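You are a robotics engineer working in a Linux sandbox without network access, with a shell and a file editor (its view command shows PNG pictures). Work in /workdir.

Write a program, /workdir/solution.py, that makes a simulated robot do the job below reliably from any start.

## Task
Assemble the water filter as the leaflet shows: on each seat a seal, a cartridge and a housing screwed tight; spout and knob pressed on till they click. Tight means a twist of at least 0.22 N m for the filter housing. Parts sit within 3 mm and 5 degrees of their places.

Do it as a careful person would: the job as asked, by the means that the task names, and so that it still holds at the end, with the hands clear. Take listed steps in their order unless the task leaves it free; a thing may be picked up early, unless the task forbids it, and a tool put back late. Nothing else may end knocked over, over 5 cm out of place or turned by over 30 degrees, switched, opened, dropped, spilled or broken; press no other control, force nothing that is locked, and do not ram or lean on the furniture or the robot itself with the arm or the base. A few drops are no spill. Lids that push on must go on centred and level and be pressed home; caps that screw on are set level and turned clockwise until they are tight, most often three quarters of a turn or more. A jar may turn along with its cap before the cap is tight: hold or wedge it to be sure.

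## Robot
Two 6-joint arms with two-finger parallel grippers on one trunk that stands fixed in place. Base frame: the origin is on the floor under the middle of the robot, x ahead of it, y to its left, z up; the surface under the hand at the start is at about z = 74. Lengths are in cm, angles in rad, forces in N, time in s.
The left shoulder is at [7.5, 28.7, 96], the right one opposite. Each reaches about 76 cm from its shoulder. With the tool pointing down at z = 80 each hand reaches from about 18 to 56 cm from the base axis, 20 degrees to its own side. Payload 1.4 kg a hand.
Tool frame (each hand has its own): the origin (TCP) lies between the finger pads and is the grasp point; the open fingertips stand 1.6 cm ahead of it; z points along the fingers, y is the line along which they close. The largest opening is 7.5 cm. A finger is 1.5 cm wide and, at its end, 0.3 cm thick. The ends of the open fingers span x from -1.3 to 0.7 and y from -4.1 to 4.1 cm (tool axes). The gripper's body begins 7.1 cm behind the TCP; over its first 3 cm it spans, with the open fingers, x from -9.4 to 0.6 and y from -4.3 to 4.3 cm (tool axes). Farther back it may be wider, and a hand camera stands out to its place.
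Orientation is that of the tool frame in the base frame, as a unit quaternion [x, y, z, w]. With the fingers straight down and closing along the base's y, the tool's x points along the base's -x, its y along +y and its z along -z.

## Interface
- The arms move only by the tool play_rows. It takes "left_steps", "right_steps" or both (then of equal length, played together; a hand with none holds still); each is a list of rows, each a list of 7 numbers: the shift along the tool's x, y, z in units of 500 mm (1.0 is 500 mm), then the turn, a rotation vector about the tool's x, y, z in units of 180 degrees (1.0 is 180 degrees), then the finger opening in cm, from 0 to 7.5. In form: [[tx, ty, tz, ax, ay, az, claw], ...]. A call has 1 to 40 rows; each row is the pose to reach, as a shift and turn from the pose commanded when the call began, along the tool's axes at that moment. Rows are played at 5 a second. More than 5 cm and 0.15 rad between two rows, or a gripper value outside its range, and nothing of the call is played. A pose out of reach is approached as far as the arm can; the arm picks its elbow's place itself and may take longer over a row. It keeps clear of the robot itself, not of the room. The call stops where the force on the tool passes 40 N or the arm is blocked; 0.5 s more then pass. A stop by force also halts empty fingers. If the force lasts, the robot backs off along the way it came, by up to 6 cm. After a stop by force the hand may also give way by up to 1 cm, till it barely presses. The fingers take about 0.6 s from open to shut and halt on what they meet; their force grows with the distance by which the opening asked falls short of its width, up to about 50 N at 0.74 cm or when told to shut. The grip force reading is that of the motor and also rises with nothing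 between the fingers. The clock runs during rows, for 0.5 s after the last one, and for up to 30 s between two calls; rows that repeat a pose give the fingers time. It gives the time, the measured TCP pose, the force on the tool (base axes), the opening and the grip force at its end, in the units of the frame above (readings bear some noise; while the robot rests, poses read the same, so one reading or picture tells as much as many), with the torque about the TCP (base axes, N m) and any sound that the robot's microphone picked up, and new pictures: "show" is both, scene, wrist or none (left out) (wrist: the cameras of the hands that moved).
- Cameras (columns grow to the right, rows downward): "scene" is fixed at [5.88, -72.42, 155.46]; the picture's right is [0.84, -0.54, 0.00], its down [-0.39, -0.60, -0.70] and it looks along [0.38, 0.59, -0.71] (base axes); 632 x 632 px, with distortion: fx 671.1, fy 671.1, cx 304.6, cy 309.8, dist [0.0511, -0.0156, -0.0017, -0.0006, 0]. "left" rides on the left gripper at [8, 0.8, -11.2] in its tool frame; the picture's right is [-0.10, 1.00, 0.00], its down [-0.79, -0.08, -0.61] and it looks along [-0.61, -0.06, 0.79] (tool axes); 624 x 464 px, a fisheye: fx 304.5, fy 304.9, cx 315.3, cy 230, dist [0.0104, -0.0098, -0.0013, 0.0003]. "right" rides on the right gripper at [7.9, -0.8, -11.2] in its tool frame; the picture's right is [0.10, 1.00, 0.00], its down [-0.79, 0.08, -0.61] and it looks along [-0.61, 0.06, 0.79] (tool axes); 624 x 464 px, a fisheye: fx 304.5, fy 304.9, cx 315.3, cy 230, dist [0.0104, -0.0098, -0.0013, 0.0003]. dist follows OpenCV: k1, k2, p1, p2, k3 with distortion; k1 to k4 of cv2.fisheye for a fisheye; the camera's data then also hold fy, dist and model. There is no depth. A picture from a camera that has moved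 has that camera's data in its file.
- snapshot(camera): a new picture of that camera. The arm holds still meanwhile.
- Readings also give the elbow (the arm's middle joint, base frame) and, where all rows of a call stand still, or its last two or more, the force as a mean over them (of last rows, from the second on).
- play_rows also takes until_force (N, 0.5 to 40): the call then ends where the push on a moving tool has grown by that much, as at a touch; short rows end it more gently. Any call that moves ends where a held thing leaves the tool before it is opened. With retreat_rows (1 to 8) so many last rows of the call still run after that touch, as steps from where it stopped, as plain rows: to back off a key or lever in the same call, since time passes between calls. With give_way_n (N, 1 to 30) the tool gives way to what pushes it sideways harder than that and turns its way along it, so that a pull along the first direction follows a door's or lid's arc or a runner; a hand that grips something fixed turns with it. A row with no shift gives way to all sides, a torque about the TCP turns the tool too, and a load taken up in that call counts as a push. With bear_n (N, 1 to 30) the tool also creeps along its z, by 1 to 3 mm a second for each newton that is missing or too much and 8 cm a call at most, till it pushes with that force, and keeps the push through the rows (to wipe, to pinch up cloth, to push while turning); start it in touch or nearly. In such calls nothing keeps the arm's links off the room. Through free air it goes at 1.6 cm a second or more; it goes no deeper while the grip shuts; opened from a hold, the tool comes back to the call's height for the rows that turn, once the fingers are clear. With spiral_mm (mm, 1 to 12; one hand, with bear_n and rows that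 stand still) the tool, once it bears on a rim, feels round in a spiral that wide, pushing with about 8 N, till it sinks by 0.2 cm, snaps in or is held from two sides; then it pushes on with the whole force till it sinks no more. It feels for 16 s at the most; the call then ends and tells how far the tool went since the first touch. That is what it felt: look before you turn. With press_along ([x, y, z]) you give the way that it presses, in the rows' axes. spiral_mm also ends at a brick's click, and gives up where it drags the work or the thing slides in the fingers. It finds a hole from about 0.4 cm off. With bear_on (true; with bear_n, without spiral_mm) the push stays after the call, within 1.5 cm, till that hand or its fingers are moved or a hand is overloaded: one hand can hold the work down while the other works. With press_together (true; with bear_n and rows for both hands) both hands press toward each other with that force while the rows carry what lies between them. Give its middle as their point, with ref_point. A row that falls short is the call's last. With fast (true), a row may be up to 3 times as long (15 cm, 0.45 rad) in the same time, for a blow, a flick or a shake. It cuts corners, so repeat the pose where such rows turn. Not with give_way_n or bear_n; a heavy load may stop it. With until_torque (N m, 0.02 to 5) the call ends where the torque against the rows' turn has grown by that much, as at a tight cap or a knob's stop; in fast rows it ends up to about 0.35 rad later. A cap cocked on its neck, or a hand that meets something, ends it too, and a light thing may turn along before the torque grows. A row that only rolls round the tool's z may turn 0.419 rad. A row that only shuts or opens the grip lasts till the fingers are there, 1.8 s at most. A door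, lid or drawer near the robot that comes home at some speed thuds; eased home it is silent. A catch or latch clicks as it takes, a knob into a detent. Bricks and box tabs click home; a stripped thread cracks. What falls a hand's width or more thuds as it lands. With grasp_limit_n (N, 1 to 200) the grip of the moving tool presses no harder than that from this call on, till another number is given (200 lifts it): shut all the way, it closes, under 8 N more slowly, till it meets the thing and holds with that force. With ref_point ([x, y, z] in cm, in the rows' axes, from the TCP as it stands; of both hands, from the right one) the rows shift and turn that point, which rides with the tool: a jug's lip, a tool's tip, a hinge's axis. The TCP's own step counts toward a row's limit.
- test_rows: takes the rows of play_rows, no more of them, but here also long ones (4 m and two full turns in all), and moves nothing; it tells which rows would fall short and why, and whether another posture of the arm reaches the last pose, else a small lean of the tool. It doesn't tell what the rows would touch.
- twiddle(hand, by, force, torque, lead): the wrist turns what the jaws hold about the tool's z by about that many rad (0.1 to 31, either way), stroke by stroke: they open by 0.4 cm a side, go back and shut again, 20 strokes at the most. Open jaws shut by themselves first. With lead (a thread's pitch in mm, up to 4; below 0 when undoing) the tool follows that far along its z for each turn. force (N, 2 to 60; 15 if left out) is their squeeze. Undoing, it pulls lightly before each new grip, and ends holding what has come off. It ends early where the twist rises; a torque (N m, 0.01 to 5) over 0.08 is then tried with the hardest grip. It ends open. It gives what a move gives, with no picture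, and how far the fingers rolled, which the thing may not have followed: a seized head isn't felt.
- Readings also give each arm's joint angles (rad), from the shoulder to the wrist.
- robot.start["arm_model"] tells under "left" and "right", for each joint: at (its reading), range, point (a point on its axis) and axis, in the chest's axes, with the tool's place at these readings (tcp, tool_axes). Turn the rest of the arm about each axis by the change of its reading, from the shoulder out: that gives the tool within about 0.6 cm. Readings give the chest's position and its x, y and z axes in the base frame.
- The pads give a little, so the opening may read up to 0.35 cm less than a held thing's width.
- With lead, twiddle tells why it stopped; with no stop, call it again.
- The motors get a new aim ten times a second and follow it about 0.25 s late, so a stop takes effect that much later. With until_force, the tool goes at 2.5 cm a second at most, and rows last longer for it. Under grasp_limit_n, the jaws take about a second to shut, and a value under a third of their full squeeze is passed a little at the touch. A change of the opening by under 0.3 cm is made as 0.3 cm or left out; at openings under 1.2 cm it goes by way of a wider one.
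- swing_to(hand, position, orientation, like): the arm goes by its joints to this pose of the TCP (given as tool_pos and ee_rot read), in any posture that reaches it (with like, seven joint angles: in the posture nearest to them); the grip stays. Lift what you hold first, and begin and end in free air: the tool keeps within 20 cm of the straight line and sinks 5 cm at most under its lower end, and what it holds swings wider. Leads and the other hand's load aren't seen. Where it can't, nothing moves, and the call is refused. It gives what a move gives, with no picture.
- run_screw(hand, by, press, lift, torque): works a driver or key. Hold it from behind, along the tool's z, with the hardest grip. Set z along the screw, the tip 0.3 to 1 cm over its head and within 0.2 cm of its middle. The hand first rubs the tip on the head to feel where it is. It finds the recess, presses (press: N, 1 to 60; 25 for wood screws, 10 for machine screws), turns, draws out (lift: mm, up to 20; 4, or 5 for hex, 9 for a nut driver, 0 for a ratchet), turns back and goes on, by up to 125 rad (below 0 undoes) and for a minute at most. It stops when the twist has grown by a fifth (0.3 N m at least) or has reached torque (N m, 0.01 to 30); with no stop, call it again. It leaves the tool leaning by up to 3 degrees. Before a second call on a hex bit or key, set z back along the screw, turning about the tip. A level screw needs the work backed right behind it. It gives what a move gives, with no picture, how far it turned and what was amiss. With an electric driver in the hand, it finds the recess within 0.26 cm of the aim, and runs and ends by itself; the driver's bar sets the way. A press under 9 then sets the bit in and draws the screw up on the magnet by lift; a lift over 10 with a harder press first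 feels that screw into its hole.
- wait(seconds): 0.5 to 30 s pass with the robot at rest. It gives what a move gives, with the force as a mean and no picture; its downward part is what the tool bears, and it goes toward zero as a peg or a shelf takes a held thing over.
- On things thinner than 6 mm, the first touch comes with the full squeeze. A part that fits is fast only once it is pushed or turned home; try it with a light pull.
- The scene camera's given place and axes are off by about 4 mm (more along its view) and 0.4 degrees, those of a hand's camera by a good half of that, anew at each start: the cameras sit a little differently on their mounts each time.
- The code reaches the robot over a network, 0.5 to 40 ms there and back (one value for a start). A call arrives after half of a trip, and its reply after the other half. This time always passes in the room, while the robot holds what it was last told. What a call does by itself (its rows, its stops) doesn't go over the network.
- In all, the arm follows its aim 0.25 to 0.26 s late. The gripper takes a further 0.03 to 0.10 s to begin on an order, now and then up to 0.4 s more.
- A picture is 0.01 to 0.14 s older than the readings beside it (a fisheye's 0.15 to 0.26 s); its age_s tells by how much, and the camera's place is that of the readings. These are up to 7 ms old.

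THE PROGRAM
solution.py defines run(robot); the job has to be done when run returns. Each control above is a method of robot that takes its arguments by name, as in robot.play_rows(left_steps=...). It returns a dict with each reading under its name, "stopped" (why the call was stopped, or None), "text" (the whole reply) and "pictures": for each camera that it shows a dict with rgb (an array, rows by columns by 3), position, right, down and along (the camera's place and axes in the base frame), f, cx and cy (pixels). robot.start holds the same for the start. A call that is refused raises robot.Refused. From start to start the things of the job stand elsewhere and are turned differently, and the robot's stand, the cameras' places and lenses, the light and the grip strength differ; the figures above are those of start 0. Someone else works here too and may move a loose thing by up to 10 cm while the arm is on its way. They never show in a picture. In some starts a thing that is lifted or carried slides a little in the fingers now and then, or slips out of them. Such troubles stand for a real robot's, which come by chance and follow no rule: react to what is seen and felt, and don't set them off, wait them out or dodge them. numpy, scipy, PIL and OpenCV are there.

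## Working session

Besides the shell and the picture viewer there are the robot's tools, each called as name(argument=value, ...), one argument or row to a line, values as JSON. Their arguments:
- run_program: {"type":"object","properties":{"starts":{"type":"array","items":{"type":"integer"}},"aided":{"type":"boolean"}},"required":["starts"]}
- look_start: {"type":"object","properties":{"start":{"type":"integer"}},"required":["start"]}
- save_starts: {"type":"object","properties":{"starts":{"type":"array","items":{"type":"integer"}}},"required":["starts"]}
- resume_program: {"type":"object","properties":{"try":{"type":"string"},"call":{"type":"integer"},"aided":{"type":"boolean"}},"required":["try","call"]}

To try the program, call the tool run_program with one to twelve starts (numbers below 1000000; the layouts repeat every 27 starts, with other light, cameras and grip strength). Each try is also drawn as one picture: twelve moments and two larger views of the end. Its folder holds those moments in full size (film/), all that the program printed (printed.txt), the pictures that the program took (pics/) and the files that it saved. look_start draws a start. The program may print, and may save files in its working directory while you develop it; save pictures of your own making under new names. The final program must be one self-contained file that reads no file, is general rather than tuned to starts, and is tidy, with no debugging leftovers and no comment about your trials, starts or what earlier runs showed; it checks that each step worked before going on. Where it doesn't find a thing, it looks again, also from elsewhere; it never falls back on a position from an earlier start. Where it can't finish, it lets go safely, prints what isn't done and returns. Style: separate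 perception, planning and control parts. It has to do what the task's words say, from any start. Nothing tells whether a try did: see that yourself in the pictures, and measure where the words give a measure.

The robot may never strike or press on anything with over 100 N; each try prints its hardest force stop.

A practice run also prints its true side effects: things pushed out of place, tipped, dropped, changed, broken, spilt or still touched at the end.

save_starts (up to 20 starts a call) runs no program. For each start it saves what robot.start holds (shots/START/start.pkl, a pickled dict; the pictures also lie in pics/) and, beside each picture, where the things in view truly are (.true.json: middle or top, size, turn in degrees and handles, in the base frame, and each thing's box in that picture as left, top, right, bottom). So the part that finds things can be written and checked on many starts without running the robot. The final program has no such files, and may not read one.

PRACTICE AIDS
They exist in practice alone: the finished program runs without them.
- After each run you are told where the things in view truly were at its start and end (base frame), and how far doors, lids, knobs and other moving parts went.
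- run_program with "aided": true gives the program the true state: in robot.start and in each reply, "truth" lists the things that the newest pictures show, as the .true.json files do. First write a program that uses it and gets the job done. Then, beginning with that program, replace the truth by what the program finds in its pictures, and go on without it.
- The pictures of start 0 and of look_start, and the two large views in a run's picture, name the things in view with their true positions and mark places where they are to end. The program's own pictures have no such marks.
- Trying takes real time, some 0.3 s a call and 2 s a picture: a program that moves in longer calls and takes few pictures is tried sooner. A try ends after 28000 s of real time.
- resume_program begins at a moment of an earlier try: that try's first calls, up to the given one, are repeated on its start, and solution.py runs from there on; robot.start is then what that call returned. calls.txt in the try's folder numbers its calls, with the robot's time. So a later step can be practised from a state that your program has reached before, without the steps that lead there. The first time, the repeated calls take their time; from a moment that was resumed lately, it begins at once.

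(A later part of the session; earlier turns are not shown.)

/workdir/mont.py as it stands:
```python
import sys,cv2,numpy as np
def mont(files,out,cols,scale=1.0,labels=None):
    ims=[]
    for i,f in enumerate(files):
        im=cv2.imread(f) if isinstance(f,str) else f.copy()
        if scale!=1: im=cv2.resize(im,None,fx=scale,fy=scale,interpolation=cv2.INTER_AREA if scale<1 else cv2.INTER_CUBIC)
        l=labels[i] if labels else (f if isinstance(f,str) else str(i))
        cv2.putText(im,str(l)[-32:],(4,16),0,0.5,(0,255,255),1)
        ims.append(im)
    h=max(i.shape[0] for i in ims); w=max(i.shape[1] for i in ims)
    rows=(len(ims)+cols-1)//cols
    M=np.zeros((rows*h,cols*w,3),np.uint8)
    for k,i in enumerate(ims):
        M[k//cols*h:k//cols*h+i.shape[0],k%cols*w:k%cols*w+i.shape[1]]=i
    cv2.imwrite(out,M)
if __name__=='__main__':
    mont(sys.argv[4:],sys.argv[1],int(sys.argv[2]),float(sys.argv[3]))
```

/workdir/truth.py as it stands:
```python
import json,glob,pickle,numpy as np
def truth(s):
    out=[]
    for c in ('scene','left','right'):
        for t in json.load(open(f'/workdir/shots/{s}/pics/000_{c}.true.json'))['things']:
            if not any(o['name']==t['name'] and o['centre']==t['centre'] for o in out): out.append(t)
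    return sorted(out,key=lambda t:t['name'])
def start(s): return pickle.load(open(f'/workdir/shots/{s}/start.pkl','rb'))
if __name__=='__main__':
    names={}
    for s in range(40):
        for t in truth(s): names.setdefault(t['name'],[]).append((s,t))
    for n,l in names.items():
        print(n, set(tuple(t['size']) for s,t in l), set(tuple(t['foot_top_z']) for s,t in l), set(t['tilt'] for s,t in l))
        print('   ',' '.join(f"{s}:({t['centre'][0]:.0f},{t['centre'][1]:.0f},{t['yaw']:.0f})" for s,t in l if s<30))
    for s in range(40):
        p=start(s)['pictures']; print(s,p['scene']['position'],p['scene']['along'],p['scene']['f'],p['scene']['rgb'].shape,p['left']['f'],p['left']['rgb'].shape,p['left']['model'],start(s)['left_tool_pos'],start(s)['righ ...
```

View /workdir/v/a.png

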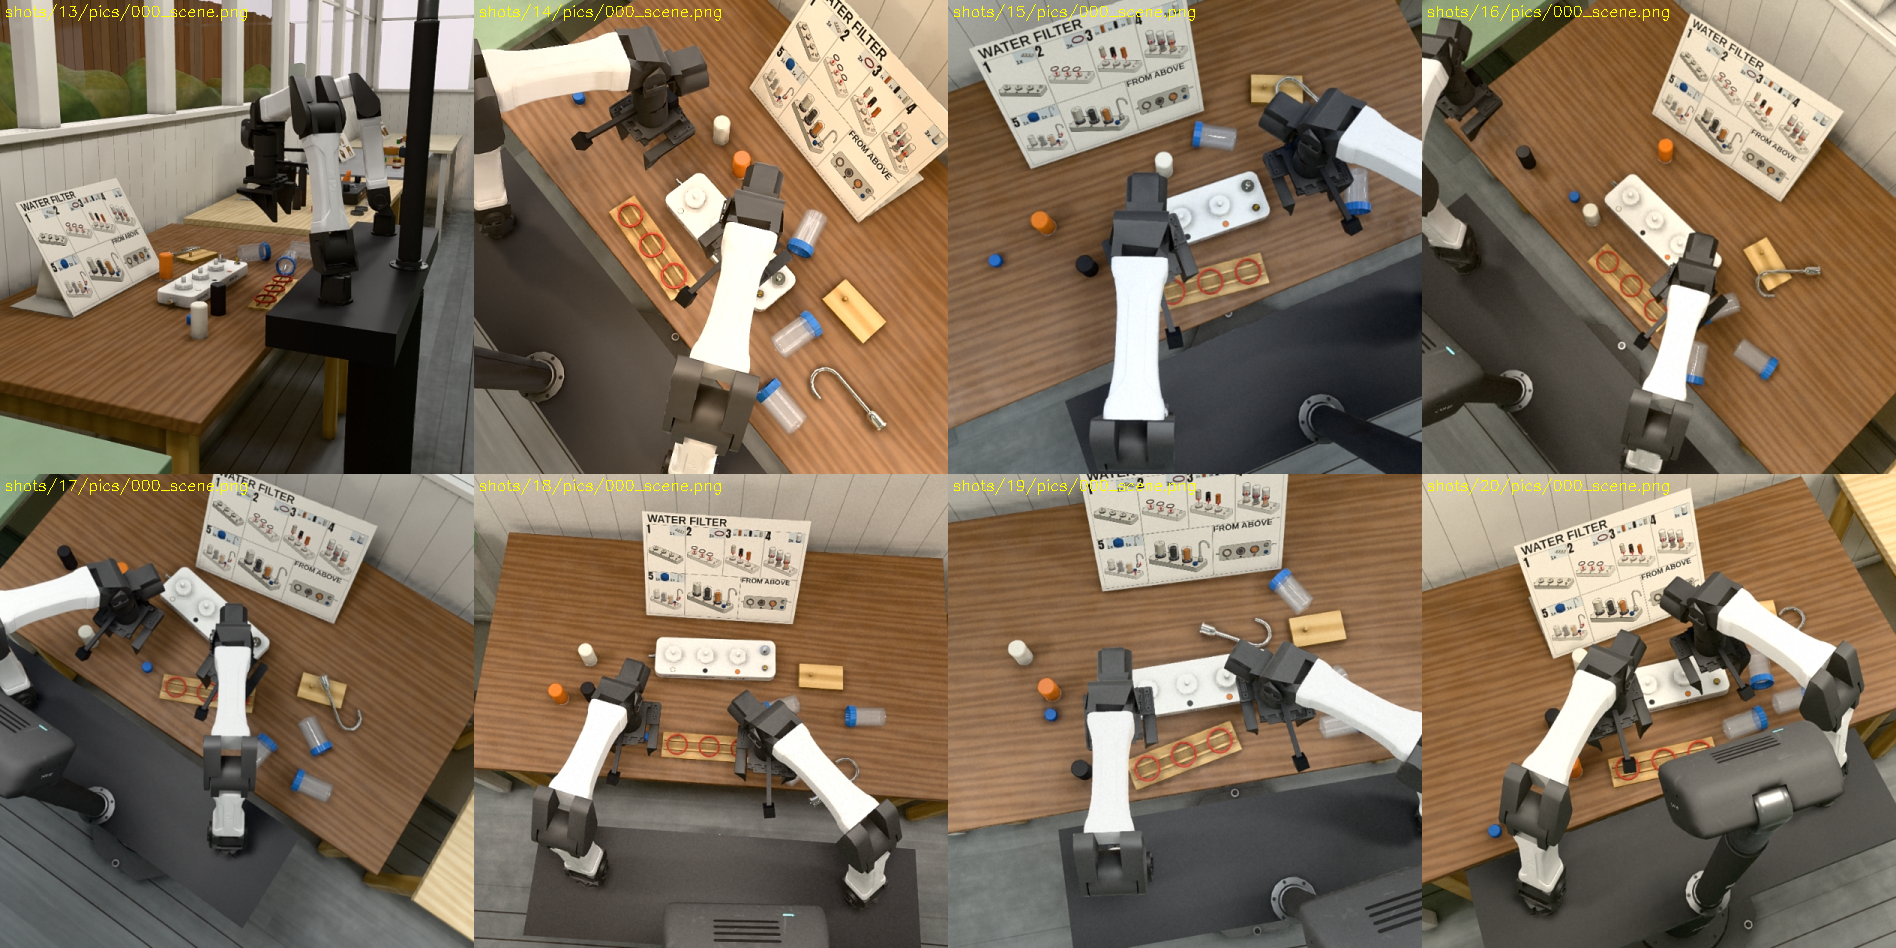

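View /workdir/v/b.png

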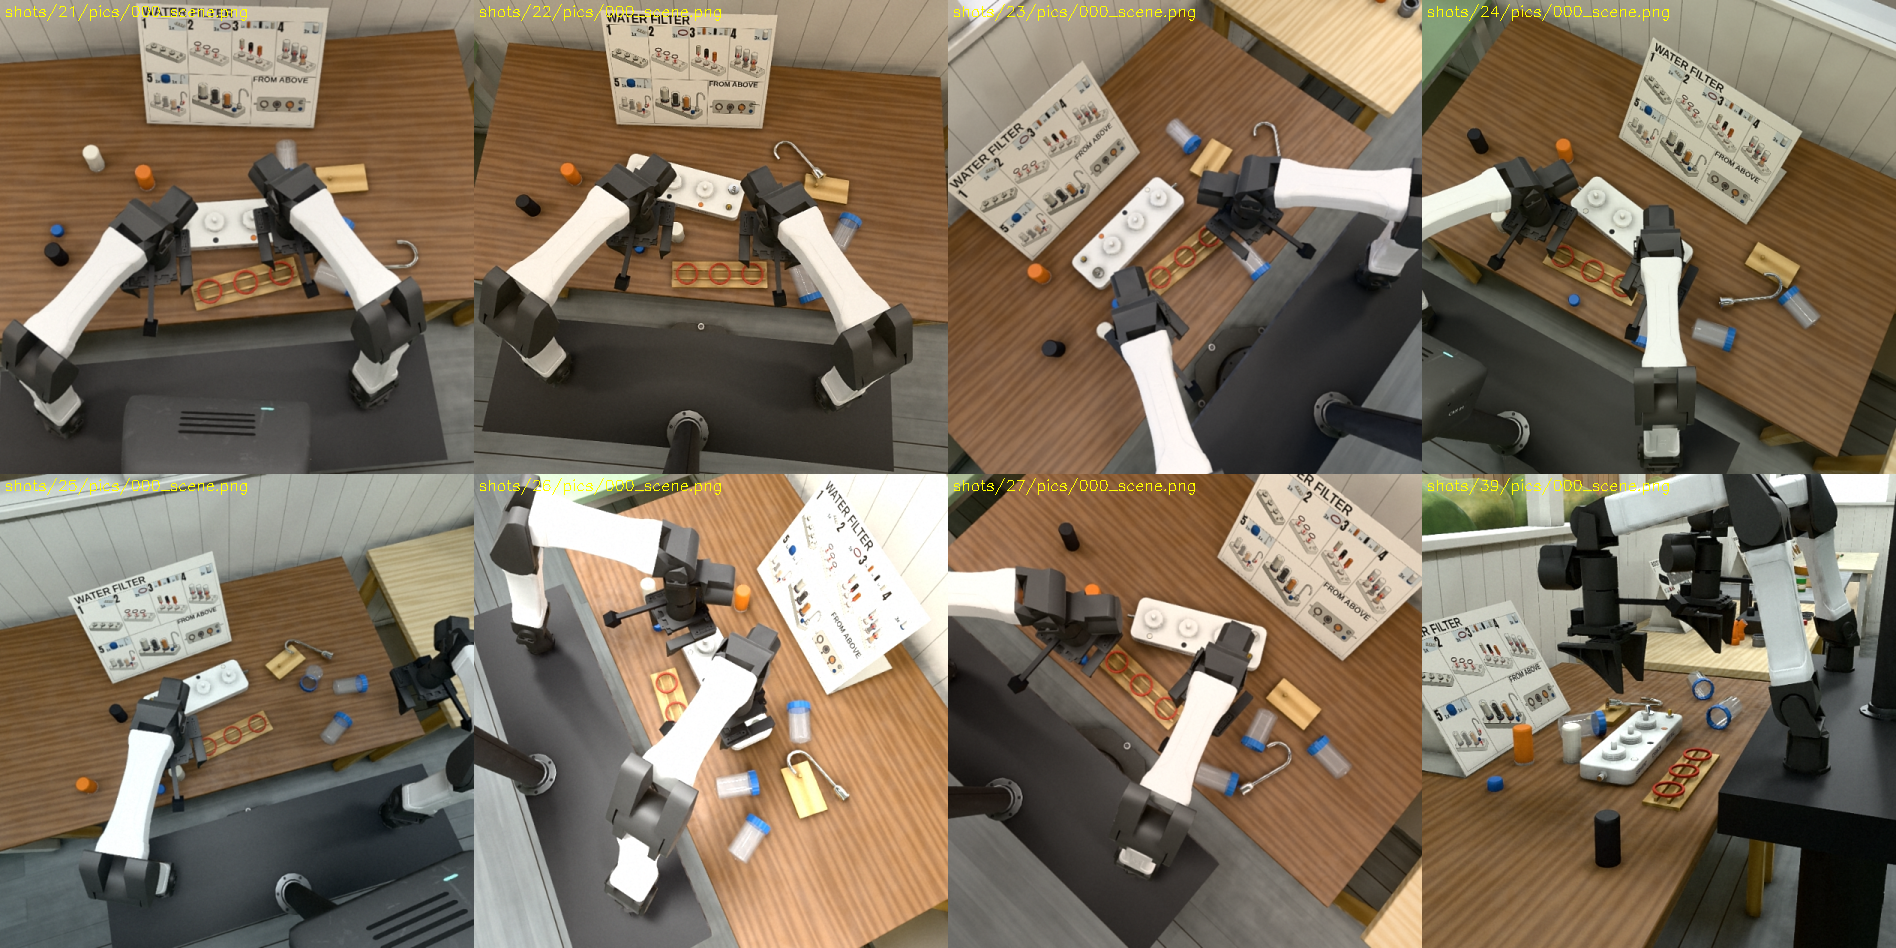

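```bash
cd /workdir
cat > kin0.py <<'E'
import numpy as np
from scipy.spatial.transform import Rotation as Rot
from truth import start
np.set_printoptions(precision=3,suppress=True,linewidth=160)
def rot(a,t): return Rot.from_rotvec(np.asarray(a)*t).as_matrix()
for s in (0,1,2,25):
  for side in ('left','right'):
    m=start(s)['arm_model'][side]
    idx=[0,1,3,4,5,6]
    at=np.array(m['at'])[idx]; P=np.array(m['point'])[idx]; A=np.array(m['axis'])[idx]
    A/=np.linalg.norm(A,axis=1)[:,None]
    q=np.array([0,0,np.pi/2,np.pi/2,np.pi/2,0])
    R=np.eye(3);t=np.zeros(3);pp=[];aa=[]
    for i in range(6):
        pp.append(R@P[i]+t);aa.append(R@A[i])
        Ri=rot(A[i],q[i]-at[i]); t=R@(P[i]-Ri@P[i])+t; R=R@Ri
    print(s,side); print(np.c_[pp,aa]); print(R@np.array(m['tcp'])+t, (R@np.array(m['tool_axes']).T).ravel())
E
python3 kin0.py
```

```text
0 left
[[ 6.    30.    -4.09   0.     0.    -1.   ]
 [ 8.005 29.995 -0.     0.     1.     0.   ]
 [ 8.001 29.996 26.397  0.     1.     0.   ]
 [32.501 29.994 32.397  0.     1.    -0.   ]
 [36.451 29.999 24.995  1.     0.     0.   ]
 [32.504 30.002 21.474 -0.     0.     1.   ]]
[28.101 29.997  8.368] [-1.  0.  0. -0.  1. -0. -0. -0. -1.]
0 right
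[[  6.    -30.     -4.09    0.      0.      1.   ]
 [  8.    -29.993   0.     -0.      1.      0.   ]
 [  8.004 -29.996  26.402  -0.      1.     -0.   ]
 [ 32.501 -29.995  32.398  -0.      1.      0.   ]
 [ 36.445 -30.001  24.998  -1.     -0.     -0.   ]
 [ 32.498 -29.992  21.468  -0.     -0.     -1.   ]]
[ 28.107 -30.002   8.368] [-1. -0. -0. -0.  1. -0.  0. -0. -1.]
1 left
[[ 6.    30.    -4.09   0.     0.    -1.   ]
 [ 8.    29.996  0.     0.     1.     0.   ]
 [ 8.002 30.    26.402  0.     1.    -0.   ]
 [32.499 29.999 32.406  0.     1.    -0.   ]
 [36.453 30.    25.004  1.    -0.     0.   ]
 [32.501 29.995 21.476 -0.    -0.     1.   ]]
[28.104 29.995  8.375] [-1.  0.  0.  0.  1.  0. -0.  0. -1.]
1 right
[[  6.    -30.     -4.09    0.      0.      1.   ]
 [  8.004 -29.994  -0.     -0.      1.      0.   ]
 [  8.001 -30.003  26.396  -0.      1.     -0.   ]
 [ 32.498 -30.002  32.405  -0.      1.     -0.   ]
 [ 36.446 -29.997  25.004  -1.     -0.     -0.   ]
 [ 32.503 -30.     21.475   0.     -0.     -1.   ]]
[ 28.102 -30.002   8.368] [-1. -0.  0. -0.  1. -0. -0. -0. -1.]
2 left
[[ 6.    30.    -4.09   0.     0.    -1.   ]
 [ 8.002 30.003  0.    -0.     1.     0.   ]
 [ 7.997 29.998 26.403 -0.     1.    -0.   ]
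 [32.498 29.997 32.404 -0.     1.     0.   ]
 [36.455 29.996 24.998  1.     0.     0.   ]
 [32.499 30.004 21.474 -0.    -0.     1.   ]]
[28.099 30.004  8.374] [-1. -0.  0. -0.  1.  0. -0.  0. -1.]
2 right
[[  6.    -30.     -4.09    0.      0.      1.   ]
 [  7.997 -29.997   0.     -0.      1.      0.   ]
 [  7.996 -29.993  26.4    -0.      1.     -0.   ]
 [ 32.494 -29.996  32.398  -0.      1.     -0.   ]
 [ 36.451 -30.     24.998  -1.     -0.     -0.   ]
 [ 32.501 -29.996  21.468   0.      0.     -1.   ]]
[ 28.099 -29.994   8.37 ] [-1. -0.  0.  0.  1.  0. -0.  0. -1.]
25 left
[[ 6.    30.    -4.09   0.     0.    -1.   ]
 [ 7.997 29.997  0.    -0.     1.     0.   ]
 [ 8.001 30.002 26.403 -0.     1.     0.   ]
 [32.497 30.    32.395 -0.     1.     0.   ]
 [36.448 30.    25.001  1.     0.    -0.   ]
 [32.504 30.    21.465  0.    -0.     1.   ]]
[28.099 30.007  8.373] [-1.  0. -0.  0.  1.  0.  0.  0. -1.]
25 right
[[  6.    -30.     -4.09    0.      0.      1.   ]
 [  7.997 -29.996   0.      0.      1.      0.   ]
 [  8.005 -30.     26.403   0.      1.      0.   ]
 [ 32.499 -30.003  32.399   0.      1.     -0.   ]
 [ 36.448 -30.002  24.994  -1.      0.     -0.   ]
 [ 32.502 -30.002  21.468   0.      0.     -1.   ]]
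[ 28.099 -29.997   8.368] [-1.  0.  0.  0.  1.  0.  0.  0. -1.]
```

look_start(
  start=21,
)

```text
time: 0.0
left_tool_pos: [25.91, 8.51, 102.72]
left_ee_rot: [0.001, 1.0, -0.004, 0.0]
left_contact_force: [-0.5, 1.5, -0.3]
left_ft_torque: [0.01, 0.0, 0.01]
left_opening: 7.5
left_grip_force: 0.0
left_joint angles: [0.721, 0.215, 0.0, 1.4, 1.524, 1.566, 0.719]
left_elbow: [11.69, 25.0, 121.79]
right_tool_pos: [29.53, -15.72, 100.82]
right_ee_rot: [0.002, 1.0, 0.004, 0.001]
right_contact_force: [-0.1, -1.2, -1.0]
right_ft_torque: [0.01, -0.05, 0.0]
right_opening: 7.5
right_grip_force: 0.0
right_joint angles: [0.469, 0.161, 0.0, 1.539, 1.436, 1.566, 0.473]
right_elbow: [11.5, -27.21, 122.1]
chest position: [-0.01, 0.0, 96.01]
chest axes: [[1.0, -0.0002, 0.0], [0.0002, 1.0, 0.0], [0.0, 0.0, 1.0]]
pictures: runs/003_start21/pics/000_scene.png, runs/003_start21/pics/000_right.png, runs/003_start21/pics/000_left.png
```

```bash
cd /workdir; python3 mont.py v/a.png 3 1 runs/003_start21/pics/000_{scene,left,right}.png
```

```text
(no output)
```

View /workdir/v/a.png

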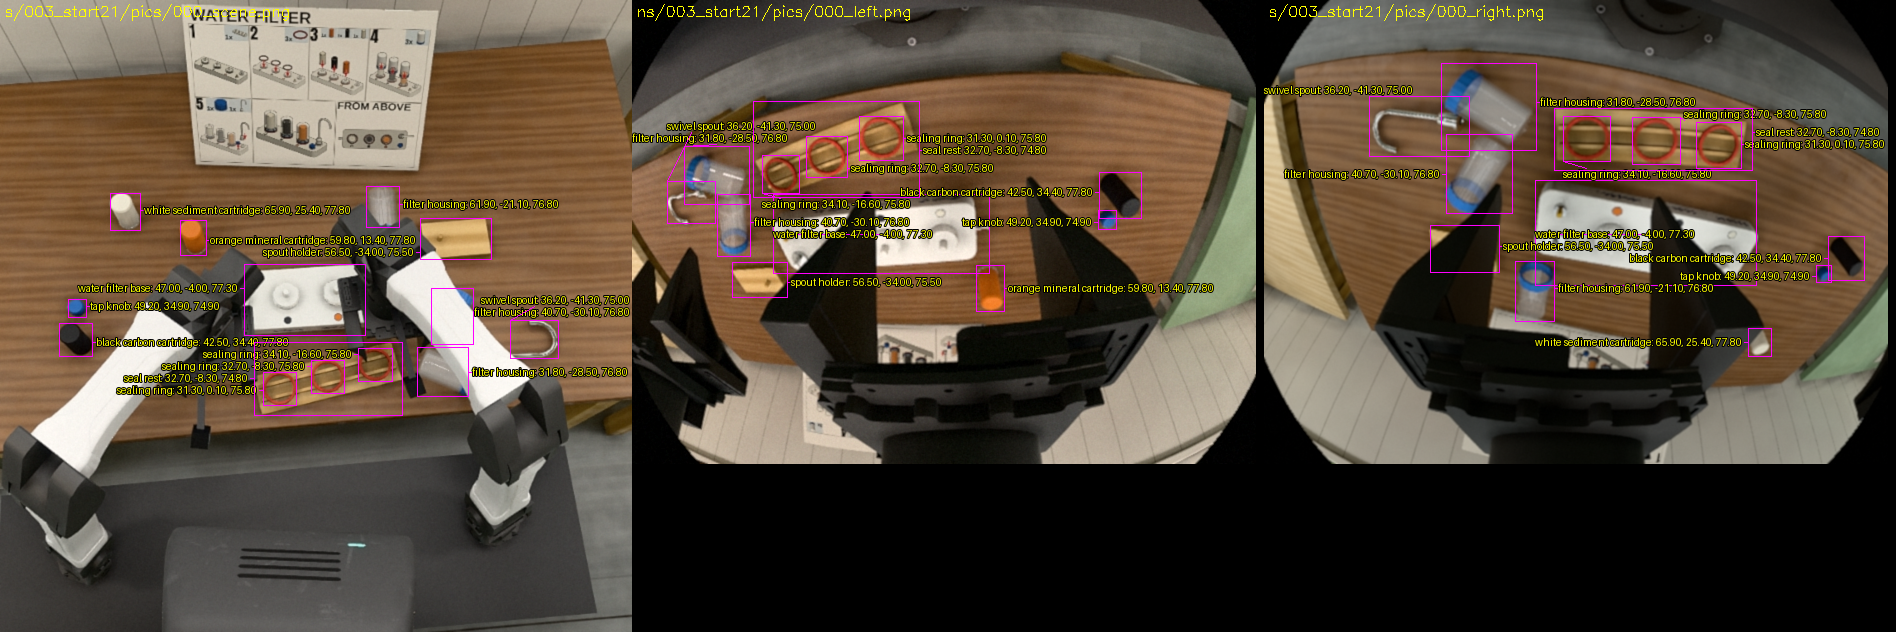

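```bash
mkdir -p /workdir/dev; cd /workdir; cat > dev/kin.py <<'E'
import numpy as np
from scipy.spatial.transform import Rotation

def unit(v):
    v=np.asarray(v,float); return v/np.linalg.norm(v,axis=-1,keepdims=True)
def rot(v): return Rotation.from_rotvec(v).as_matrix()
def rotvec(R): return Rotation.from_matrix(R).as_rotvec()
def pose(R,p):
    T=np.eye(4);T[:3,:3]=R;T[:3,3]=p;return T
def inv(T): return pose(T[:3,:3].T,-T[:3,:3].T@T[:3,3])
def rz(a): return rot([0,0,a])
def ry(a): return rot([0,a,0])
def rx(a): return rot([a,0,0])
DOWN=np.diag([-1.,1,-1])
class Kin:
    """canonical joints: pan, shoulder, elbow, pitch, yaw, roll (zero: upper arm up, forearm level, tool down)"""
    def __init__(s,start,side):
        m=start['arm_model'][side]; s.side=side
        s.sg=np.array([-1,1,1,1,1,1.]) if side=='left' else np.array([1,1,1,1,-1,-1.])
        s.off=np.array([0,0,np.pi/2,np.pi/2,np.pi/2,0])
        r=np.array(m['range'])[[0,1,3,4,5,6]]
        r=(r-s.off[:,None])*s.sg[:,None]
        s.lo,s.hi=r.min(1),r.max(1)
        s.o=np.array([6,30. if side=='left' else -30.,96])
    def q_of(s,a): return (np.array(a)[[0,1,3,4,5,6]]-s.off)*s.sg
    def frames(s,q):
        R=rz(q[0]);p=s.o.copy();F=[pose(R,p)]
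        for d,r in (([2,0,0],ry(q[1])),([0,0,26.4],ry(q[2])),([24.5,0,6],ry(q[3])),([0,0,-7.4],rx(q[4])),([0,0,0],rz(q[5]))):
            p=p+R@d;R=R@r;F.append(pose(R,p))
        F.append(pose(R@DOWN,p+R@[-4.4,0,-16.63]))
        return F
    def fk(s,q): return s.frames(q)[-1]
    def ik(s,T):
        T=np.asarray(T);R=T[...,:3,:3]@DOWN
        W=T[...,:3,3]-R@np.array([-4.4,0,-16.63])-s.o
        q1=np.arctan2(W[...,1],W[...,0]);c,sn=np.cos(q1),np.sin(q1)
        r0=c[...,None]*R[...,0,:]+sn[...,None]*R[...,1,:];r1=-sn[...,None]*R[...,0,:]+c[...,None]*R[...,1,:];r2=R[...,2,:]
        q5=np.arcsin(np.clip(-r1[...,2],-1,1));ph=np.arctan2(r0[...,2],r2[...,2]);q6=np.arctan2(r1[...,0],r1[...,1])
        x=np.hypot(W[...,0],W[...,1])-2+7.4*np.sin(ph);z=W[...,2]+7.4*np.cos(ph)
        L1,L2=26.4,np.hypot(24.5,6);d=np.hypot(x,z)
        e=np.arccos(np.clip((d*d-L1*L1-L2*L2)/(2*L1*L2),-1,1))
        q2=np.arctan2(x,z)-np.arctan2(L2*np.sin(e),L1+L2*np.cos(e))
        q3=e-np.arctan2(24.5,6)
        q=np.stack([q1,q2,q3,ph-q2-q3,q5,q6],-1)
        m=np.minimum(np.minimum(q-s.lo,s.hi-q).min(-1),(L1+L2-d)/10)
        return q,m
E
python3 - <<'E'
import sys; sys.path.insert(0,'dev')
from kin import *
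from truth import start
np.set_printoptions(precision=3,suppress=True,linewidth=160)
for s in (0,16,25):
  st=start(s)
  for side in ('left','right'):
    k=Kin(st,side); q=k.q_of(st[side+'_joint angles']); T=k.fk(q)
    print(q,T[:3,3],st[side+'_tool_pos'],Rotation.from_matrix(T[:3,:3]).as_quat(),st[side+'_ee_rot'],k.ik(T))
print(k.lo,k.hi)
E
```

```text
[-0.723  0.199 -0.026 -0.196  0.012  0.71 ] [26.427  8.421 99.434] [26.4, 8.41, 99.48] [ 0.006  1.    -0.003  0.013] [0.007, 1.0, -0.004, 0.012] (array([-0.723,  0.199, -0.026, -0.196,  0.012,  0.71 ]), np.float64(0.16089000000000034))
[ 0.436  0.099  0.04  -0.14   0.005 -0.436] [ 28.505 -17.377 100.79 ] [28.51, -17.38, 100.77] [-0.     1.     0.002 -0.001] [0.0, 1.0, 0.003, -0.001] (array([ 0.436,  0.099,  0.04 , -0.14 ,  0.005, -0.436]), np.float64(0.10488999999999987))
[ 0.641  0.073 -0.009 -0.08   0.014 -0.637] [ 24.81   47.594 102.702] [24.84, 47.57, 102.65] [-0.002  1.     0.01   0.002] [-0.002, 1.0, 0.01, 0.002] (array([ 0.641,  0.073, -0.009, -0.08 ,  0.014, -0.637]), np.float64(0.04488999999999972))
[ 0.531  0.255  0.007 -0.259  0.004 -0.527] [ 30.71  -12.849  96.982] [30.71, -12.89, 97.04] [-0.002  1.     0.001 -0.002] [-0.001, 1.0, 0.001, -0.003] (array([ 0.531,  0.255,  0.007, -0.259,  0.004, -0.527]), np.float64(0.22389000000000026))
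[-0.41   0.063  0.012 -0.077  0.002  0.41 ] [ 27.828  18.641 102.45 ] [27.81, 18.64, 102.45] [-0.     1.     0.001  0.001] [0.0, 1.0, 0.001, 0.001] (array([-0.41 ,  0.063,  0.012, -0.077,  0.002,  0.41 ]), np.float64(0.04189000000000048))
[-0.414  0.096  0.197 -0.297 -0.014  0.412] [ 28.792 -42.197  96.924] [28.8, -42.19, 96.92] [ 0.001  1.    -0.007 -0.001] [0.001, 1.0, -0.007, -0.001] (array([-0.414,  0.096,  0.197, -0.297, -0.014,  0.412]), np.float64(0.26189000000000007))
[-2.583 -1.536 -1.536 -3.107 -1.536 -2.059] [ 3.019  2.059  1.484 -0.035  1.536  2.059]
```

```bash
cd /workdir; cat > dev/ctl0.py <<'E'
import pickle,time
CAM={'left':np.array([8,.8,-11.2]),'right':np.array([7.9,-.8,-11.2])}
LOG=[]
def T_of(r,side): return pose(Rotation.from_quat(r[side+'_ee_rot']).as_matrix(),r[side+'_tool_pos'])
def cam_pose(p): return pose(np.c_[p['right'],p['down'],p['along']],p['position'])
class Arm:
    def __init__(s,robot,side):
        s.robot=robot;s.side=side;s.k=Kin(robot.start,side);s.r=robot.start
        s.cmd=T_of(robot.start,side);s.open=7.5
        s.TC=inv(s.cmd)@cam_pose(robot.start['pictures'][side])
    def play(s,Ts,opens=None,tag='',**kw):
        for i in range(0,len(Ts),40):
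            rows=[]
            for j,T in enumerate(Ts[i:i+40]):
                D=inv(s.cmd)@T
                rows.append([*(D[:3,3]/50).tolist(),*(rotvec(D[:3,:3])/np.pi).tolist(),float(s.open if opens is None else opens[i+j])])
            k=dict(kw)
            if i+40<len(Ts): k.pop('show',None)
            t0=time.time()
            r=s.robot.play_rows(**{s.side+'_steps':rows},**k)
            s.cmd=Ts[i:i+40][-1].copy();s.r=r;s.open=rows[-1][6]
            M=T_of(r,s.side);E=inv(s.cmd)@M
            print(tag,s.side,'t %.1f real %.1f'%(r['time'],time.time()-t0),len(rows),'pos',M[:3,3].round(2),'err',(M[:3,3]-s.cmd[:3,3]).round(2),np.degrees(s.cmd[:3,:3]@rotvec(E[:3,:3])).round(1),'F',r[s.side+'_contact_force'],r[s.side+'_ft_torque'],'open',r[s.side+'_opening'],r[s.side+'_grip_force'],r['stopped'] or '')
            LOG.append(dict(side=s.side,tag=tag,cmd=s.cmd.copy(),r=r))
            if r['stopped']:
                print(r['text']); s.cmd=M.copy(); break
        return r
    def jpath(s,T,step=3.5,ang=.12):
        q0,_=s.k.ik(s.cmd);q1,m=s.k.ik(T)
        if m<0: print('UNREACHABLE',T[:3,3],m,q1)
        for n in range(1,200):
            Ts=[s.cmd]+[s.k.fk(q0+(q1-q0)*t) for t in np.arange(1,n+1)/n]
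            if all(np.linalg.norm(a[:3,3]-b[:3,3])<step and np.linalg.norm(rotvec(a[:3,:3].T@b[:3,:3]))<ang for a,b in zip(Ts,Ts[1:])): return Ts[1:]
    def lpath(s,T,step=2,ang=.1):
        d=T[:3,3]-s.cmd[:3,3];w=rotvec(T[:3,:3]@s.cmd[:3,:3].T)
        n=int(max(np.linalg.norm(d)/step,np.linalg.norm(w)/ang))+1
        return [pose(rot(w*t)@s.cmd[:3,:3],s.cmd[:3,3]+d*t) for t in np.arange(1,n+1)/n]
    def go(s,T,hold=1,**kw):
        P=s.jpath(T);return s.play(P+[P[-1]]*hold,**kw)
    def line(s,T,step=2,hold=1,**kw):
        P=s.lpath(T,step);return s.play(P+[P[-1]]*hold,**kw)
    def grip(s,o,**kw): return s.play([s.cmd]*2,[o]*2,**kw)
    def view(s,target,dist,elev,az,up=0.2,roll=0):
        d=rz(np.radians(az))@np.array([np.cos(np.radians(elev)),0,-np.sin(np.radians(elev))])
        right=rz(np.radians(az))@np.array([0,1.,0])
        Rc=np.c_[right,np.cross(d,right),d]@rz(np.radians(roll))@rx(-up)
        return pose(Rc,np.array(target)-dist*d)@inv(s.TC)
def shifted(T,d):
    T=T.copy();T[:3,3]+=d;return T
def dump(name='log.pkl'): pickle.dump(LOG,open(name,'wb'))
np.set_printoptions(precision=3,suppress=True,linewidth=200)
E
cat > dev/x1.py <<'E'
def views(a):
    V=[]
    V.append(a.view([47,-4,77],30,85,20,.35))
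    V.append(a.view([47,-15,77],20,85,20,.3))
    V.append(a.view([47,-16,78],17,50,10,.15))
    V.append(a.view([47,-8,78],17,50,20,.15))
    V.append(a.view([47,-10,78],18.5,22,10,.1))
    V.append(a.view([47,-17,78],18.5,22,0,.1))
    V.append(a.view([47,-4,78],19,80,30,.3))
    V.append(a.view([47,5,78],19,70,40,.3))
    V.append(a.view([33,-8,76],19,85,30,.3))
    V.append(a.view([34,-16,76],17,60,40,.15))
    V.append(a.view([37,-29,77],23,85,0,.3))
    V.append(a.view([36,-41,75],20,85,-20,.3))
    V.append(a.view([56,-34,75],20,50,0,.2))
    V.append(a.view([62,-21,77],21,35,5,.1))
    return V
def run(robot):
    R=Arm(robot,'right');L=Arm(robot,'left')
    L.go(pose(DOWN,[30,35,98]))
    L.go(L.view([49,35,75],18,80,0,.2),show='wrist')
    L.go(L.view([42.5,34.4,80],19,60,0,.2),show='wrist')
    L.go(pose(DOWN,[28,40,98]),show='scene')
    for T in views(R):
        R.go(T,show='wrist',hold=2)
    R.go(pose(DOWN,[28,-40,98]),show='both')
    print(R.r['text'])
    dump()
E
cat dev/kin.py dev/ctl0.py dev/x1.py > solution.py
python3 - <<'E'
exec(open('solution.py').read())
from truth import start
class Rb: start=start(21)
a=Arm(Rb,'right')
for T in views(a):
    q,m=a.k.ik(T); pts=np.array([[0,0,1.6],[0,4,1.6],[0,-4,1.6],[8,0,-11],[-9.4,4,-7],[-9.4,-4,-7]])@T[:3,:3].T+T[:3,3]
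    print(T[:3,3],q,round(m,2),pts[:,2])
E
```

```text
[49.517 -3.044 94.263] [ 0.52   1.23  -1.331  0.319  0.038 -0.266] -1.04 [ 92.702  92.619  92.784 106.741  98.956  99.121]
[ 49.737 -13.964  84.051] [ 0.343  1.391 -1.331  0.211 -0.001 -0.093] -0.45 [82.51  82.408 82.611 96.782 88.187 88.39 ]
[ 45.988 -16.14   81.569] [ 0.319  0.698 -0.04  -0.846 -0.026 -0.241] 0.81 [79.998 80.078 79.919 90.871 90.286 90.127]
[46.028 -8.314 81.569] [ 0.483  0.82  -0.257 -0.751 -0.024 -0.231] 0.72 [79.998 80.078 79.919 90.871 90.286 90.127]
[ 42.888 -10.687  80.58 ] [ 0.523  0.431  0.563 -1.594 -0.201 -0.385] 0.92 [79.286 79.523 79.049 84.799 91.977 91.503]
[ 42.831 -16.962  80.58 ] [ 0.39   0.358  0.675 -1.626 -0.224 -0.42 ] 0.81 [79.286 79.523 79.049 84.799 91.977 91.503]
[49.124 -2.73  84.295] [ 0.551  1.38  -1.331  0.134  0.006 -0.126] -0.71 [82.722 82.654 82.789 96.565 89.397 89.532]
[48.005  5.892 84.628] [ 0.699  1.356 -1.331 -0.016  0.001 -0.1  ] -0.76 [83.029 83.03  83.028 95.703 91.54  91.538]
[35.591 -6.461 82.055] [ 0.635  0.983 -0.479 -0.235  0.031 -0.206] 0.2 [80.514 80.412 80.615 94.786 86.191 86.394]
[ 33.681 -16.219  79.693] [ 0.477  0.509  0.382 -0.905  0.004  0.122] 0.87 [78.093 78.104 78.082 90.571 86.843 86.821]
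[ 39.665 -28.962  87.04 ] [ 0.014  0.746 -0.25  -0.224  0.005 -0.113] 0.19 [85.498 85.397 85.6   99.77  91.175 91.379]
[ 38.762 -41.965  82.051] [-0.36   0.862 -0.25  -0.341 -0.002 -0.088] 0.31 [80.51  80.408 80.611 94.782 86.187 86.39 ]
[ 53.511 -33.962  81.375] [-0.092  0.867 -0.333 -0.773  0.023 -0.01 ] 0.63 [79.82  79.919 79.722 90.17  90.493 90.295]
[ 56.488 -21.444  81.886] [ 0.163  0.849 -0.297 -0.952 -0.028 -0.169] 0.67 [80.413 80.572 80.254 88.9   92.143 91.824]
```

```bash
cd /workdir; python3 - <<'E'
s=open('dev/x1.py').read()
s=s.replace("[47,-4,77],30,85,20,.35","[47,-4,77],28,70,25,.4").replace("[47,-15,77],20,85,20,.3","[47,-15,77],20,72,20,.35").replace("[47,-4,78],19,80,30,.3","[47,-4,78],19,68,30,.35").replace("[47,5,78],19,70,40,.3","[47,5,78],19,60,40,.35")
s=s.replace("[49,35,75],18,80,0,.2","[49,35,75],20,70,0,.3")
open('dev/x1.py','w').write(s)
E
cat dev/kin.py dev/ctl0.py dev/x1.py > solution.py
python3 - <<'E'
exec(open('solution.py').read())
from truth import start
class Rb: start=start(21)
a=Arm(Rb,'right');l=Arm(Rb,'left')
for a,T in [(a,T) for T in views(a)]+[(l,l.view([49,35,75],20,70,0,.3)),(l,l.view([42.5,34.4,80],19,60,0,.2))]:
    q,m=a.k.ik(T); pts=np.array([[0,0,1.6],[0,4,1.6],[0,-4,1.6],[8,0,-11],[-9.4,4,-7],[-9.4,-4,-7]])@T[:3,:3].T+T[:3,3]
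    print(T[:3,3],q,round(m,2),pts[:,2])
E
```

```text
[46.392 -4.242 92.925] [ 0.551  1.154 -1.331  0.086 -0.009 -0.214] -0.12 [ 91.331  91.372  91.291 103.159 100.782 100.7  ]
[ 48.707 -14.339  84.915] [ 0.342  1.022 -0.749 -0.278  0.001 -0.092] 0.22 [83.315 83.322 83.308 95.869 91.974 91.96 ]
[ 45.988 -16.14   81.569] [ 0.319  0.698 -0.04  -0.846 -0.026 -0.241] 0.81 [79.998 80.078 79.919 90.871 90.286 90.127]
[46.028 -8.314 81.569] [ 0.483  0.82  -0.257 -0.751 -0.024 -0.231] 0.72 [79.998 80.078 79.919 90.871 90.286 90.127]
[ 42.888 -10.687  80.58 ] [ 0.523  0.431  0.563 -1.594 -0.201 -0.385] 0.92 [79.286 79.523 79.049 84.799 91.977 91.503]
[ 42.831 -16.962  80.58 ] [ 0.39   0.358  0.675 -1.626 -0.224 -0.42 ] 0.81 [79.286 79.523 79.049 84.799 91.977 91.503]
[48.408 -3.143 85.096] [ 0.554  1.313 -1.331 -0.058 -0.001 -0.129] -0.08 [83.501 83.536 83.466 95.464 92.816 92.746]
[47.469  5.443 85.257] [ 0.699  1.312 -1.331 -0.197  0.001 -0.1  ] -0.18 [83.694 83.783 83.604 94.303 94.18  94.002]
[35.591 -6.461 82.055] [ 0.635  0.983 -0.479 -0.235  0.031 -0.206] 0.2 [80.514 80.412 80.615 94.786 86.191 86.394]
[ 33.681 -16.219  79.693] [ 0.477  0.509  0.382 -0.905  0.004  0.122] 0.87 [78.093 78.104 78.082 90.571 86.843 86.821]
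[ 39.665 -28.962  87.04 ] [ 0.014  0.746 -0.25  -0.224  0.005 -0.113] 0.19 [85.498 85.397 85.6   99.77  91.175 91.379]
[ 38.762 -41.965  82.051] [-0.36   0.862 -0.25  -0.341 -0.002 -0.088] 0.31 [80.51  80.408 80.611 94.782 86.187 86.39 ]
[ 53.511 -33.962  81.375] [-0.092  0.867 -0.333 -0.773  0.023 -0.01 ] 0.63 [79.82  79.919 79.722 90.17  90.493 90.295]
[ 56.488 -21.444  81.886] [ 0.163  0.849 -0.297 -0.952 -0.028 -0.169] 0.67 [80.413 80.572 80.254 88.9   92.143 91.824]
[50.041 34.978 82.488] [ 0.111  0.988 -0.586 -0.393 -0.    -0.014] 0.35 [80.888 80.887 80.889 93.558 89.404 89.405]
[41.702 34.378 85.767] [ 0.123  0.522  0.076 -0.664 -0.009 -0.026] 0.63 [84.17  84.141 84.2   96.22  93.336 93.395]
```

```bash
cd /workdir; python3 - <<'E'
s=open('dev/x1.py').read()
s=s.replace("[47,-4,77],28,70,25,.4","[47,-4,77],28,62,25,.4").replace("[47,-4,78],19,68,30,.35","[47,-4,78],19,62,30,.35").replace("[47,5,78],19,60,40,.35","[47,5,78],20,52,40,.35").replace("[47,-10,78],18.5,22","[47,-10,78],20,22").replace("[47,-17,78],18.5,22","[47,-17,78],20,22")
open('dev/x1.py','w').write(s)
E
cat dev/kin.py dev/ctl0.py dev/x1.py > solution.py
```

```text
(no output)
```

run_program(
  starts=[21],
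  aided=true,
)

```text
start 21: the program ran to its end; ended at 38 s after 19 calls; force stops 0; side effects: none; picture: runs/004_start21/film.png
truly, at the start (base frame, cm): water filter base middle [47.0, -4.0, 77.3], turned -91.0 degrees; sealing ring middle [31.3, 0.1, 75.8], turned -81.0 degrees; white sediment cartridge middle [65.9, 25.4, 77.8], turned -91.0 degrees; sealing ring middle [32.7, -8.3, 75.8], turned -81.0 degrees; black carbon cartridge middle [42.5, 34.4, 77.8], turned 146.0 degrees; sealing ring middle [34.1, -16.6, 75.8], turned -81.0 degrees; orange mineral cartridge middle [59.8, 13.4, 77.8], turned -134.0 degrees; filter housing middle [61.9, -21.1, 76.8], turned -3.0 degrees; filter housing middle [31.8, -28.5, 76.8], turned 63.0 degrees; filter housing middle [40.7, -30.1, 76.8], turned 152.0 degrees; swivel spout middle [36.2, -41.3, 75.0], turned -3.0 degrees; tap knob middle [49.2, 34.9, 74.9], turned -170.0 degrees; seal rest middle [32.7, -8.3, 74.8], turned -81.0 degrees; spout holder middle [56.5, -34.0, 75.5], turned -90.0 degrees
truly, at the end (base frame, cm): water filter base middle [47.0, -4.0, 77.3], turned -91.0 degrees; sealing ring middle [31.3, 0.1, 75.8], turned -81.0 degrees; white sediment cartridge middle [65.9, 25.4, 77.8], turned -91.0 degrees; sealing ring middle [32.7, -8.3, 75.8], turned -81.0 degrees; black carbon cartridge middle [36.6, 26.6, 77.8], turned 143.0 degrees; sealing ring middle [34.1, -16.6, 75.8], turned -81.0 degrees; orange mineral cartridge middle [59.8, 13.4, 77.8], turned -134.0 degrees; filter housing middle [62.2, -16.0, 76.8], turned 87.0 degrees; filter housing middle [31.8, -28.5, 76.8], turned 63.0 degrees; filter housing middle [40.7, -30.1, 76.8], turned 152.0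 degrees; swivel spout middle [36.2, -41.3, 75.0], turned -3.0 degrees; tap knob middle [49.2, 34.9, 74.9], turned -170.0 degrees; spout holder middle [56.5, -34.0, 75.5], turned -90.0 degrees; seal rest middle [32.7, -8.3, 74.8], turned -81.0 degrees
eal 5.3 5 pos [ 46.35 -14.04  82.17] err [ 0.32 -5.73  0.6 ] [-9.4  0.5 -3.1] F [-1.1, -11.2, 3.9] [0.13, 0.02, -0.08] open 7.42 0.0 
 right t 17.2 real 5.6 7 pos [ 41.44 -11.32  80.69] err [-0.08 -0.39 -0.45] [-1.3  0.7 -0. ] F [1.7, 0.7, -1.6] [-0.06, 0.05, 0.0] open 7.5 0.1 
 right t 18.6 real 3.7 4 pos [ 41.47 -16.64  81.1 ] err [ 0.03  0.32 -0.04] [0.2 0.4 0.7] F [0.8, 0.4, -0.6] [0.03, 0.01, 0.05] open 7.5 0.1 
 right t 20.9 real 4.6 9 pos [47.78 -3.73 85.18] err [ 0.02 -0.21 -0.05] [-0.1  0.2 -0.2] F [-4.5, -1.4, -1.1] [0.03, -0.02, -0.01] open 7.5 0.1 
 right t 22.5 real 4.4 5 pos [46.28  4.34 85.55] err [ 0.06 -0.05 -0.51] [-0.4  0.4 -0.5] F [-2.0, -2.3, -0.3] [-0.01, 0.0, 0.0] open 7.5 0.0 
 right t 24.6 real 4.9 8 pos [35.43 -6.52 81.81] err [-0.16 -0.06 -0.24] [-0.2  0.1  0.4] F [1.5, 1.5, 0.2] [-0.03, -0.06, 0.03] open 7.5 0.2 
 right t 26.4 real 3.9 6 pos [ 33.65 -16.22  79.47] err [-0.03 -0.   -0.22] [-0.2  0.5 -0.2] F [2.2, 0.9, -1.1] [-0.03, 0.05, -0.01] open 7.5 0.0 
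 right t 28.7 real 5.2 9 pos [ 39.79 -28.91  87.18] err [0.13 0.05 0.14] [-0.3 -0.2  0.6] F [-2.8, 0.5, -0.5] [-0.02, -0.03, 0.04] open 7.5 0.0 
 right t 30.7 real 4.8 7 pos [ 38.92 -41.93  82.21] err [0.16 0.04 0.16] [-0.3 -0.1  0.3] F [-2.0, 0.9, 0.2] [-0.05, 0.03, -0.03] open 7.5 0.2 
 right t 32.8 real 4.9 8 pos [ 53.63 -34.13  81.64] err [ 0.12 -0.17  0.27] [-0.  -0.1 -0.3] F [0.9, -0.2, 0.5] [0.01, -0.02, -0.02] open 7.5 0.1 
 right t 34.6 real 5.1 6 pos [ 56.31 -21.37  81.5 ] err [-0.18  0.07 -0.38] [0.  0.6 0.5] F [-0.9, -1.0, -0.2] [0.02, 0.01, 0.03] open 7.5 0.1 
 right t 37.8 real 8.4 13 pos [ 28.17 -40.06  97.94] err [ 0.17 -0.06 -0.06] [-0.3 -0.   0.1] F [-0.8, 1.2, -1.0] [-0.01, 0.0, -0.04] open 7.5 0.1 
time: 37.8
left_tool_pos: [28.17, 39.87, 97.85]
left_ee_rot: [-0.003, 1.0, -0.001, -0.001]
left_contact_force: [0.4, 0.3, -0.1]
left_ft_torque: [-0.06, 0.0, 0.01]
left_opening: 7.5
left_grip_force: 0.1
left_joint angles: [-0.356, 0.044, 0.0, 1.787, 1.312, 1.571, -0.351]
left_elbow: [8.99, 31.09, 122.41]
right_tool_pos: [28.17, -40.06, 97.94]
right_ee_rot: [-0.001, 1.0, -0.003, 0.0]
right_contact_force: [-0.8, 1.2, -1.0]
right_ft_torque: [-0.01, 0.0, -0.04]
right_opening: 7.5
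right_grip_force: 0.1
right_joint angles: [-0.358, 0.044, 0.0, 1.782, 1.312, 1.578, -0.36]
right_elbow: [8.99, -31.11, 122.41]
right joints allow a turn about the tool's z of: [2.618, -1.745]
chest position: [-0.01, 0.0, 96.01]
chest axes: [[1.0, 0.0, 0.0], [0.0, 1.0, 0.0], [0.0, 0.0, 1.0]]
```

```bash
ls /workdir/runs/* 
```

```text
/workdir/runs/003_start21:
pics

/workdir/runs/004_start21:
calls.txt
film
film.png
log.pkl
pics
printed.txt
solution.py
```

```bash
cd /workdir/runs/004_start21; head -12 printed.txt; cat calls.txt | cut -c1-250; ls pics film
```

```text
 left t 2.6 real 3.1 10 pos [29.98 35.15 97.99] err [-0.02  0.15 -0.01] [ 0.3  0.3 -0. ] F [1.5, 0.4, 1.5] [0.06, 0.01, 0.0] open 7.5 0.1 
 left t 4.9 real 5.7 9 pos [49.91 35.06 82.57] err [-0.13  0.08  0.08] [ 0.2 -0.   0. ] F [-2.9, -0.5, -0.4] [-0.01, -0.01, -0.01] open 7.5 0.0 
 left t 6.3 real 3.3 4 pos [41.9  34.2  85.61] err [ 0.2  -0.18 -0.16] [-0.   0.5 -0.2] F [1.7, 0.3, -0.4] [0.01, 0.08, -0.01] open 7.5 0.0 
 left t 8.2 real 5.0 7 pos [28.25 39.86 97.83] err [ 0.25 -0.14 -0.17] [ 0.  -0.   0.2] F [1.5, 0.4, 1.7] [-0.05, 0.05, 0.01] open 7.5 0.1 
 right t 10.4 real 4.6 8 pos [44.42 -5.13 92.9 ] err [0.03 0.05 0.22] [ 0.2 -0.1 -0.3] F [-1.7, -1.7, -0.7] [-0.01, 0.04, -0.05] open 7.5 0.1 
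 right t 12.1 real 4.1 6 pos [ 49.01 -14.19  85.12] err [0.3  0.15 0.21] [-0.2 -0.8  0.1] F [3.7, 1.5, 0.0] [-0.07, -0.01, -0.02] open 7.5 0.0 
 right t 13.7 real 3.6 5 pos [ 46.53 -15.87  81.91] err [0.54 0.27 0.34] [ 0.3 -0.6  0.3] F [3.3, 1.2, 0.8] [0.0, -0.01, 0.04] open 7.5 0.0 
 right t 15.2 real 5.3 5 pos [ 46.35 -14.04  82.17] err [ 0.32 -5.73  0.6 ] [-9.4  0.5 -3.1] F [-1.1, -11.2, 3.9] [0.13, 0.02, -0.08] open 7.42 0.0 
 right t 17.2 real 5.6 7 pos [ 41.44 -11.32  80.69] err [-0.08 -0.39 -0.45] [-1.3  0.7 -0. ] F [1.7, 0.7, -1.6] [-0.06, 0.05, 0.0] open 7.5 0.1 
 right t 18.6 real 3.7 4 pos [ 41.47 -16.64  81.1 ] err [ 0.03  0.32 -0.04] [0.2 0.4 0.7] F [0.8, 0.4, -0.6] [0.03, 0.01, 0.05] open 7.5 0.1 
 right t 20.9 real 4.6 9 pos [47.78 -3.73 85.18] err [ 0.02 -0.21 -0.05] [-0.1  0.2 -0.2] F [-4.5, -1.4, -1.1] [0.03, -0.02, -0.01] open 7.5 0.1 
 right t 22.5 real 4.4 5 pos [46.28  4.34 85.55] err [ 0.06 -0.05 -0.51] [-0.4  0.4 -0.5] F [-2.0, -2.3, -0.3] [-0.01, 0.0, 0.0] open 7.5 0.0 
1 2.6 s play_rows
2 4.9 s play_rows
3 6.3 s play_rows
4 8.2 s play_rows
5 10.4 s play_rows
6 12.1 s play_rows
7 13.7 s play_rows
8 15.2 s play_rows
9 17.2 s play_rows
10 18.6 s play_rows
11 20.9 s play_rows
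12 22.5 s play_rows
13 24.6 s play_rows
14 26.4 s play_rows
15 28.7 s play_rows
16 30.7 s play_rows
17 32.8 s play_rows
18 34.6 s play_rows
19 37.8 s play_rows
film:
00_0s.png
01_6s.png
02_6s.png
03_8s.png
04_14s.png
05_21s.png
06_21s.png
07_26s.png
08_33s.png
09_38s.png
10_38s.png
11_38s.png

pics:
000_left.json
000_left.png
000_right.json
000_right.png
000_scene.json
000_scene.png
002_left.json
002_left.png
003_left.json
003_left.png
005_scene.json
005_scene.png
006_right.json
006_right.png
007_right.json
007_right.png
008_right.json
008_right.png
010_right.json
010_right.png
011_right.json
011_right.png
012_right.json
012_right.png
013_right.json
013_right.png
015_right.json
015_right.png
016_right.json
016_right.png
017_right.json
017_right.png
019_right.json
019_right.png
020_right.json
020_right.png
021_right.json
021_right.png
023_right.json
023_right.png
024_right.json
024_right.png
024_scene.json
024_scene.png
```

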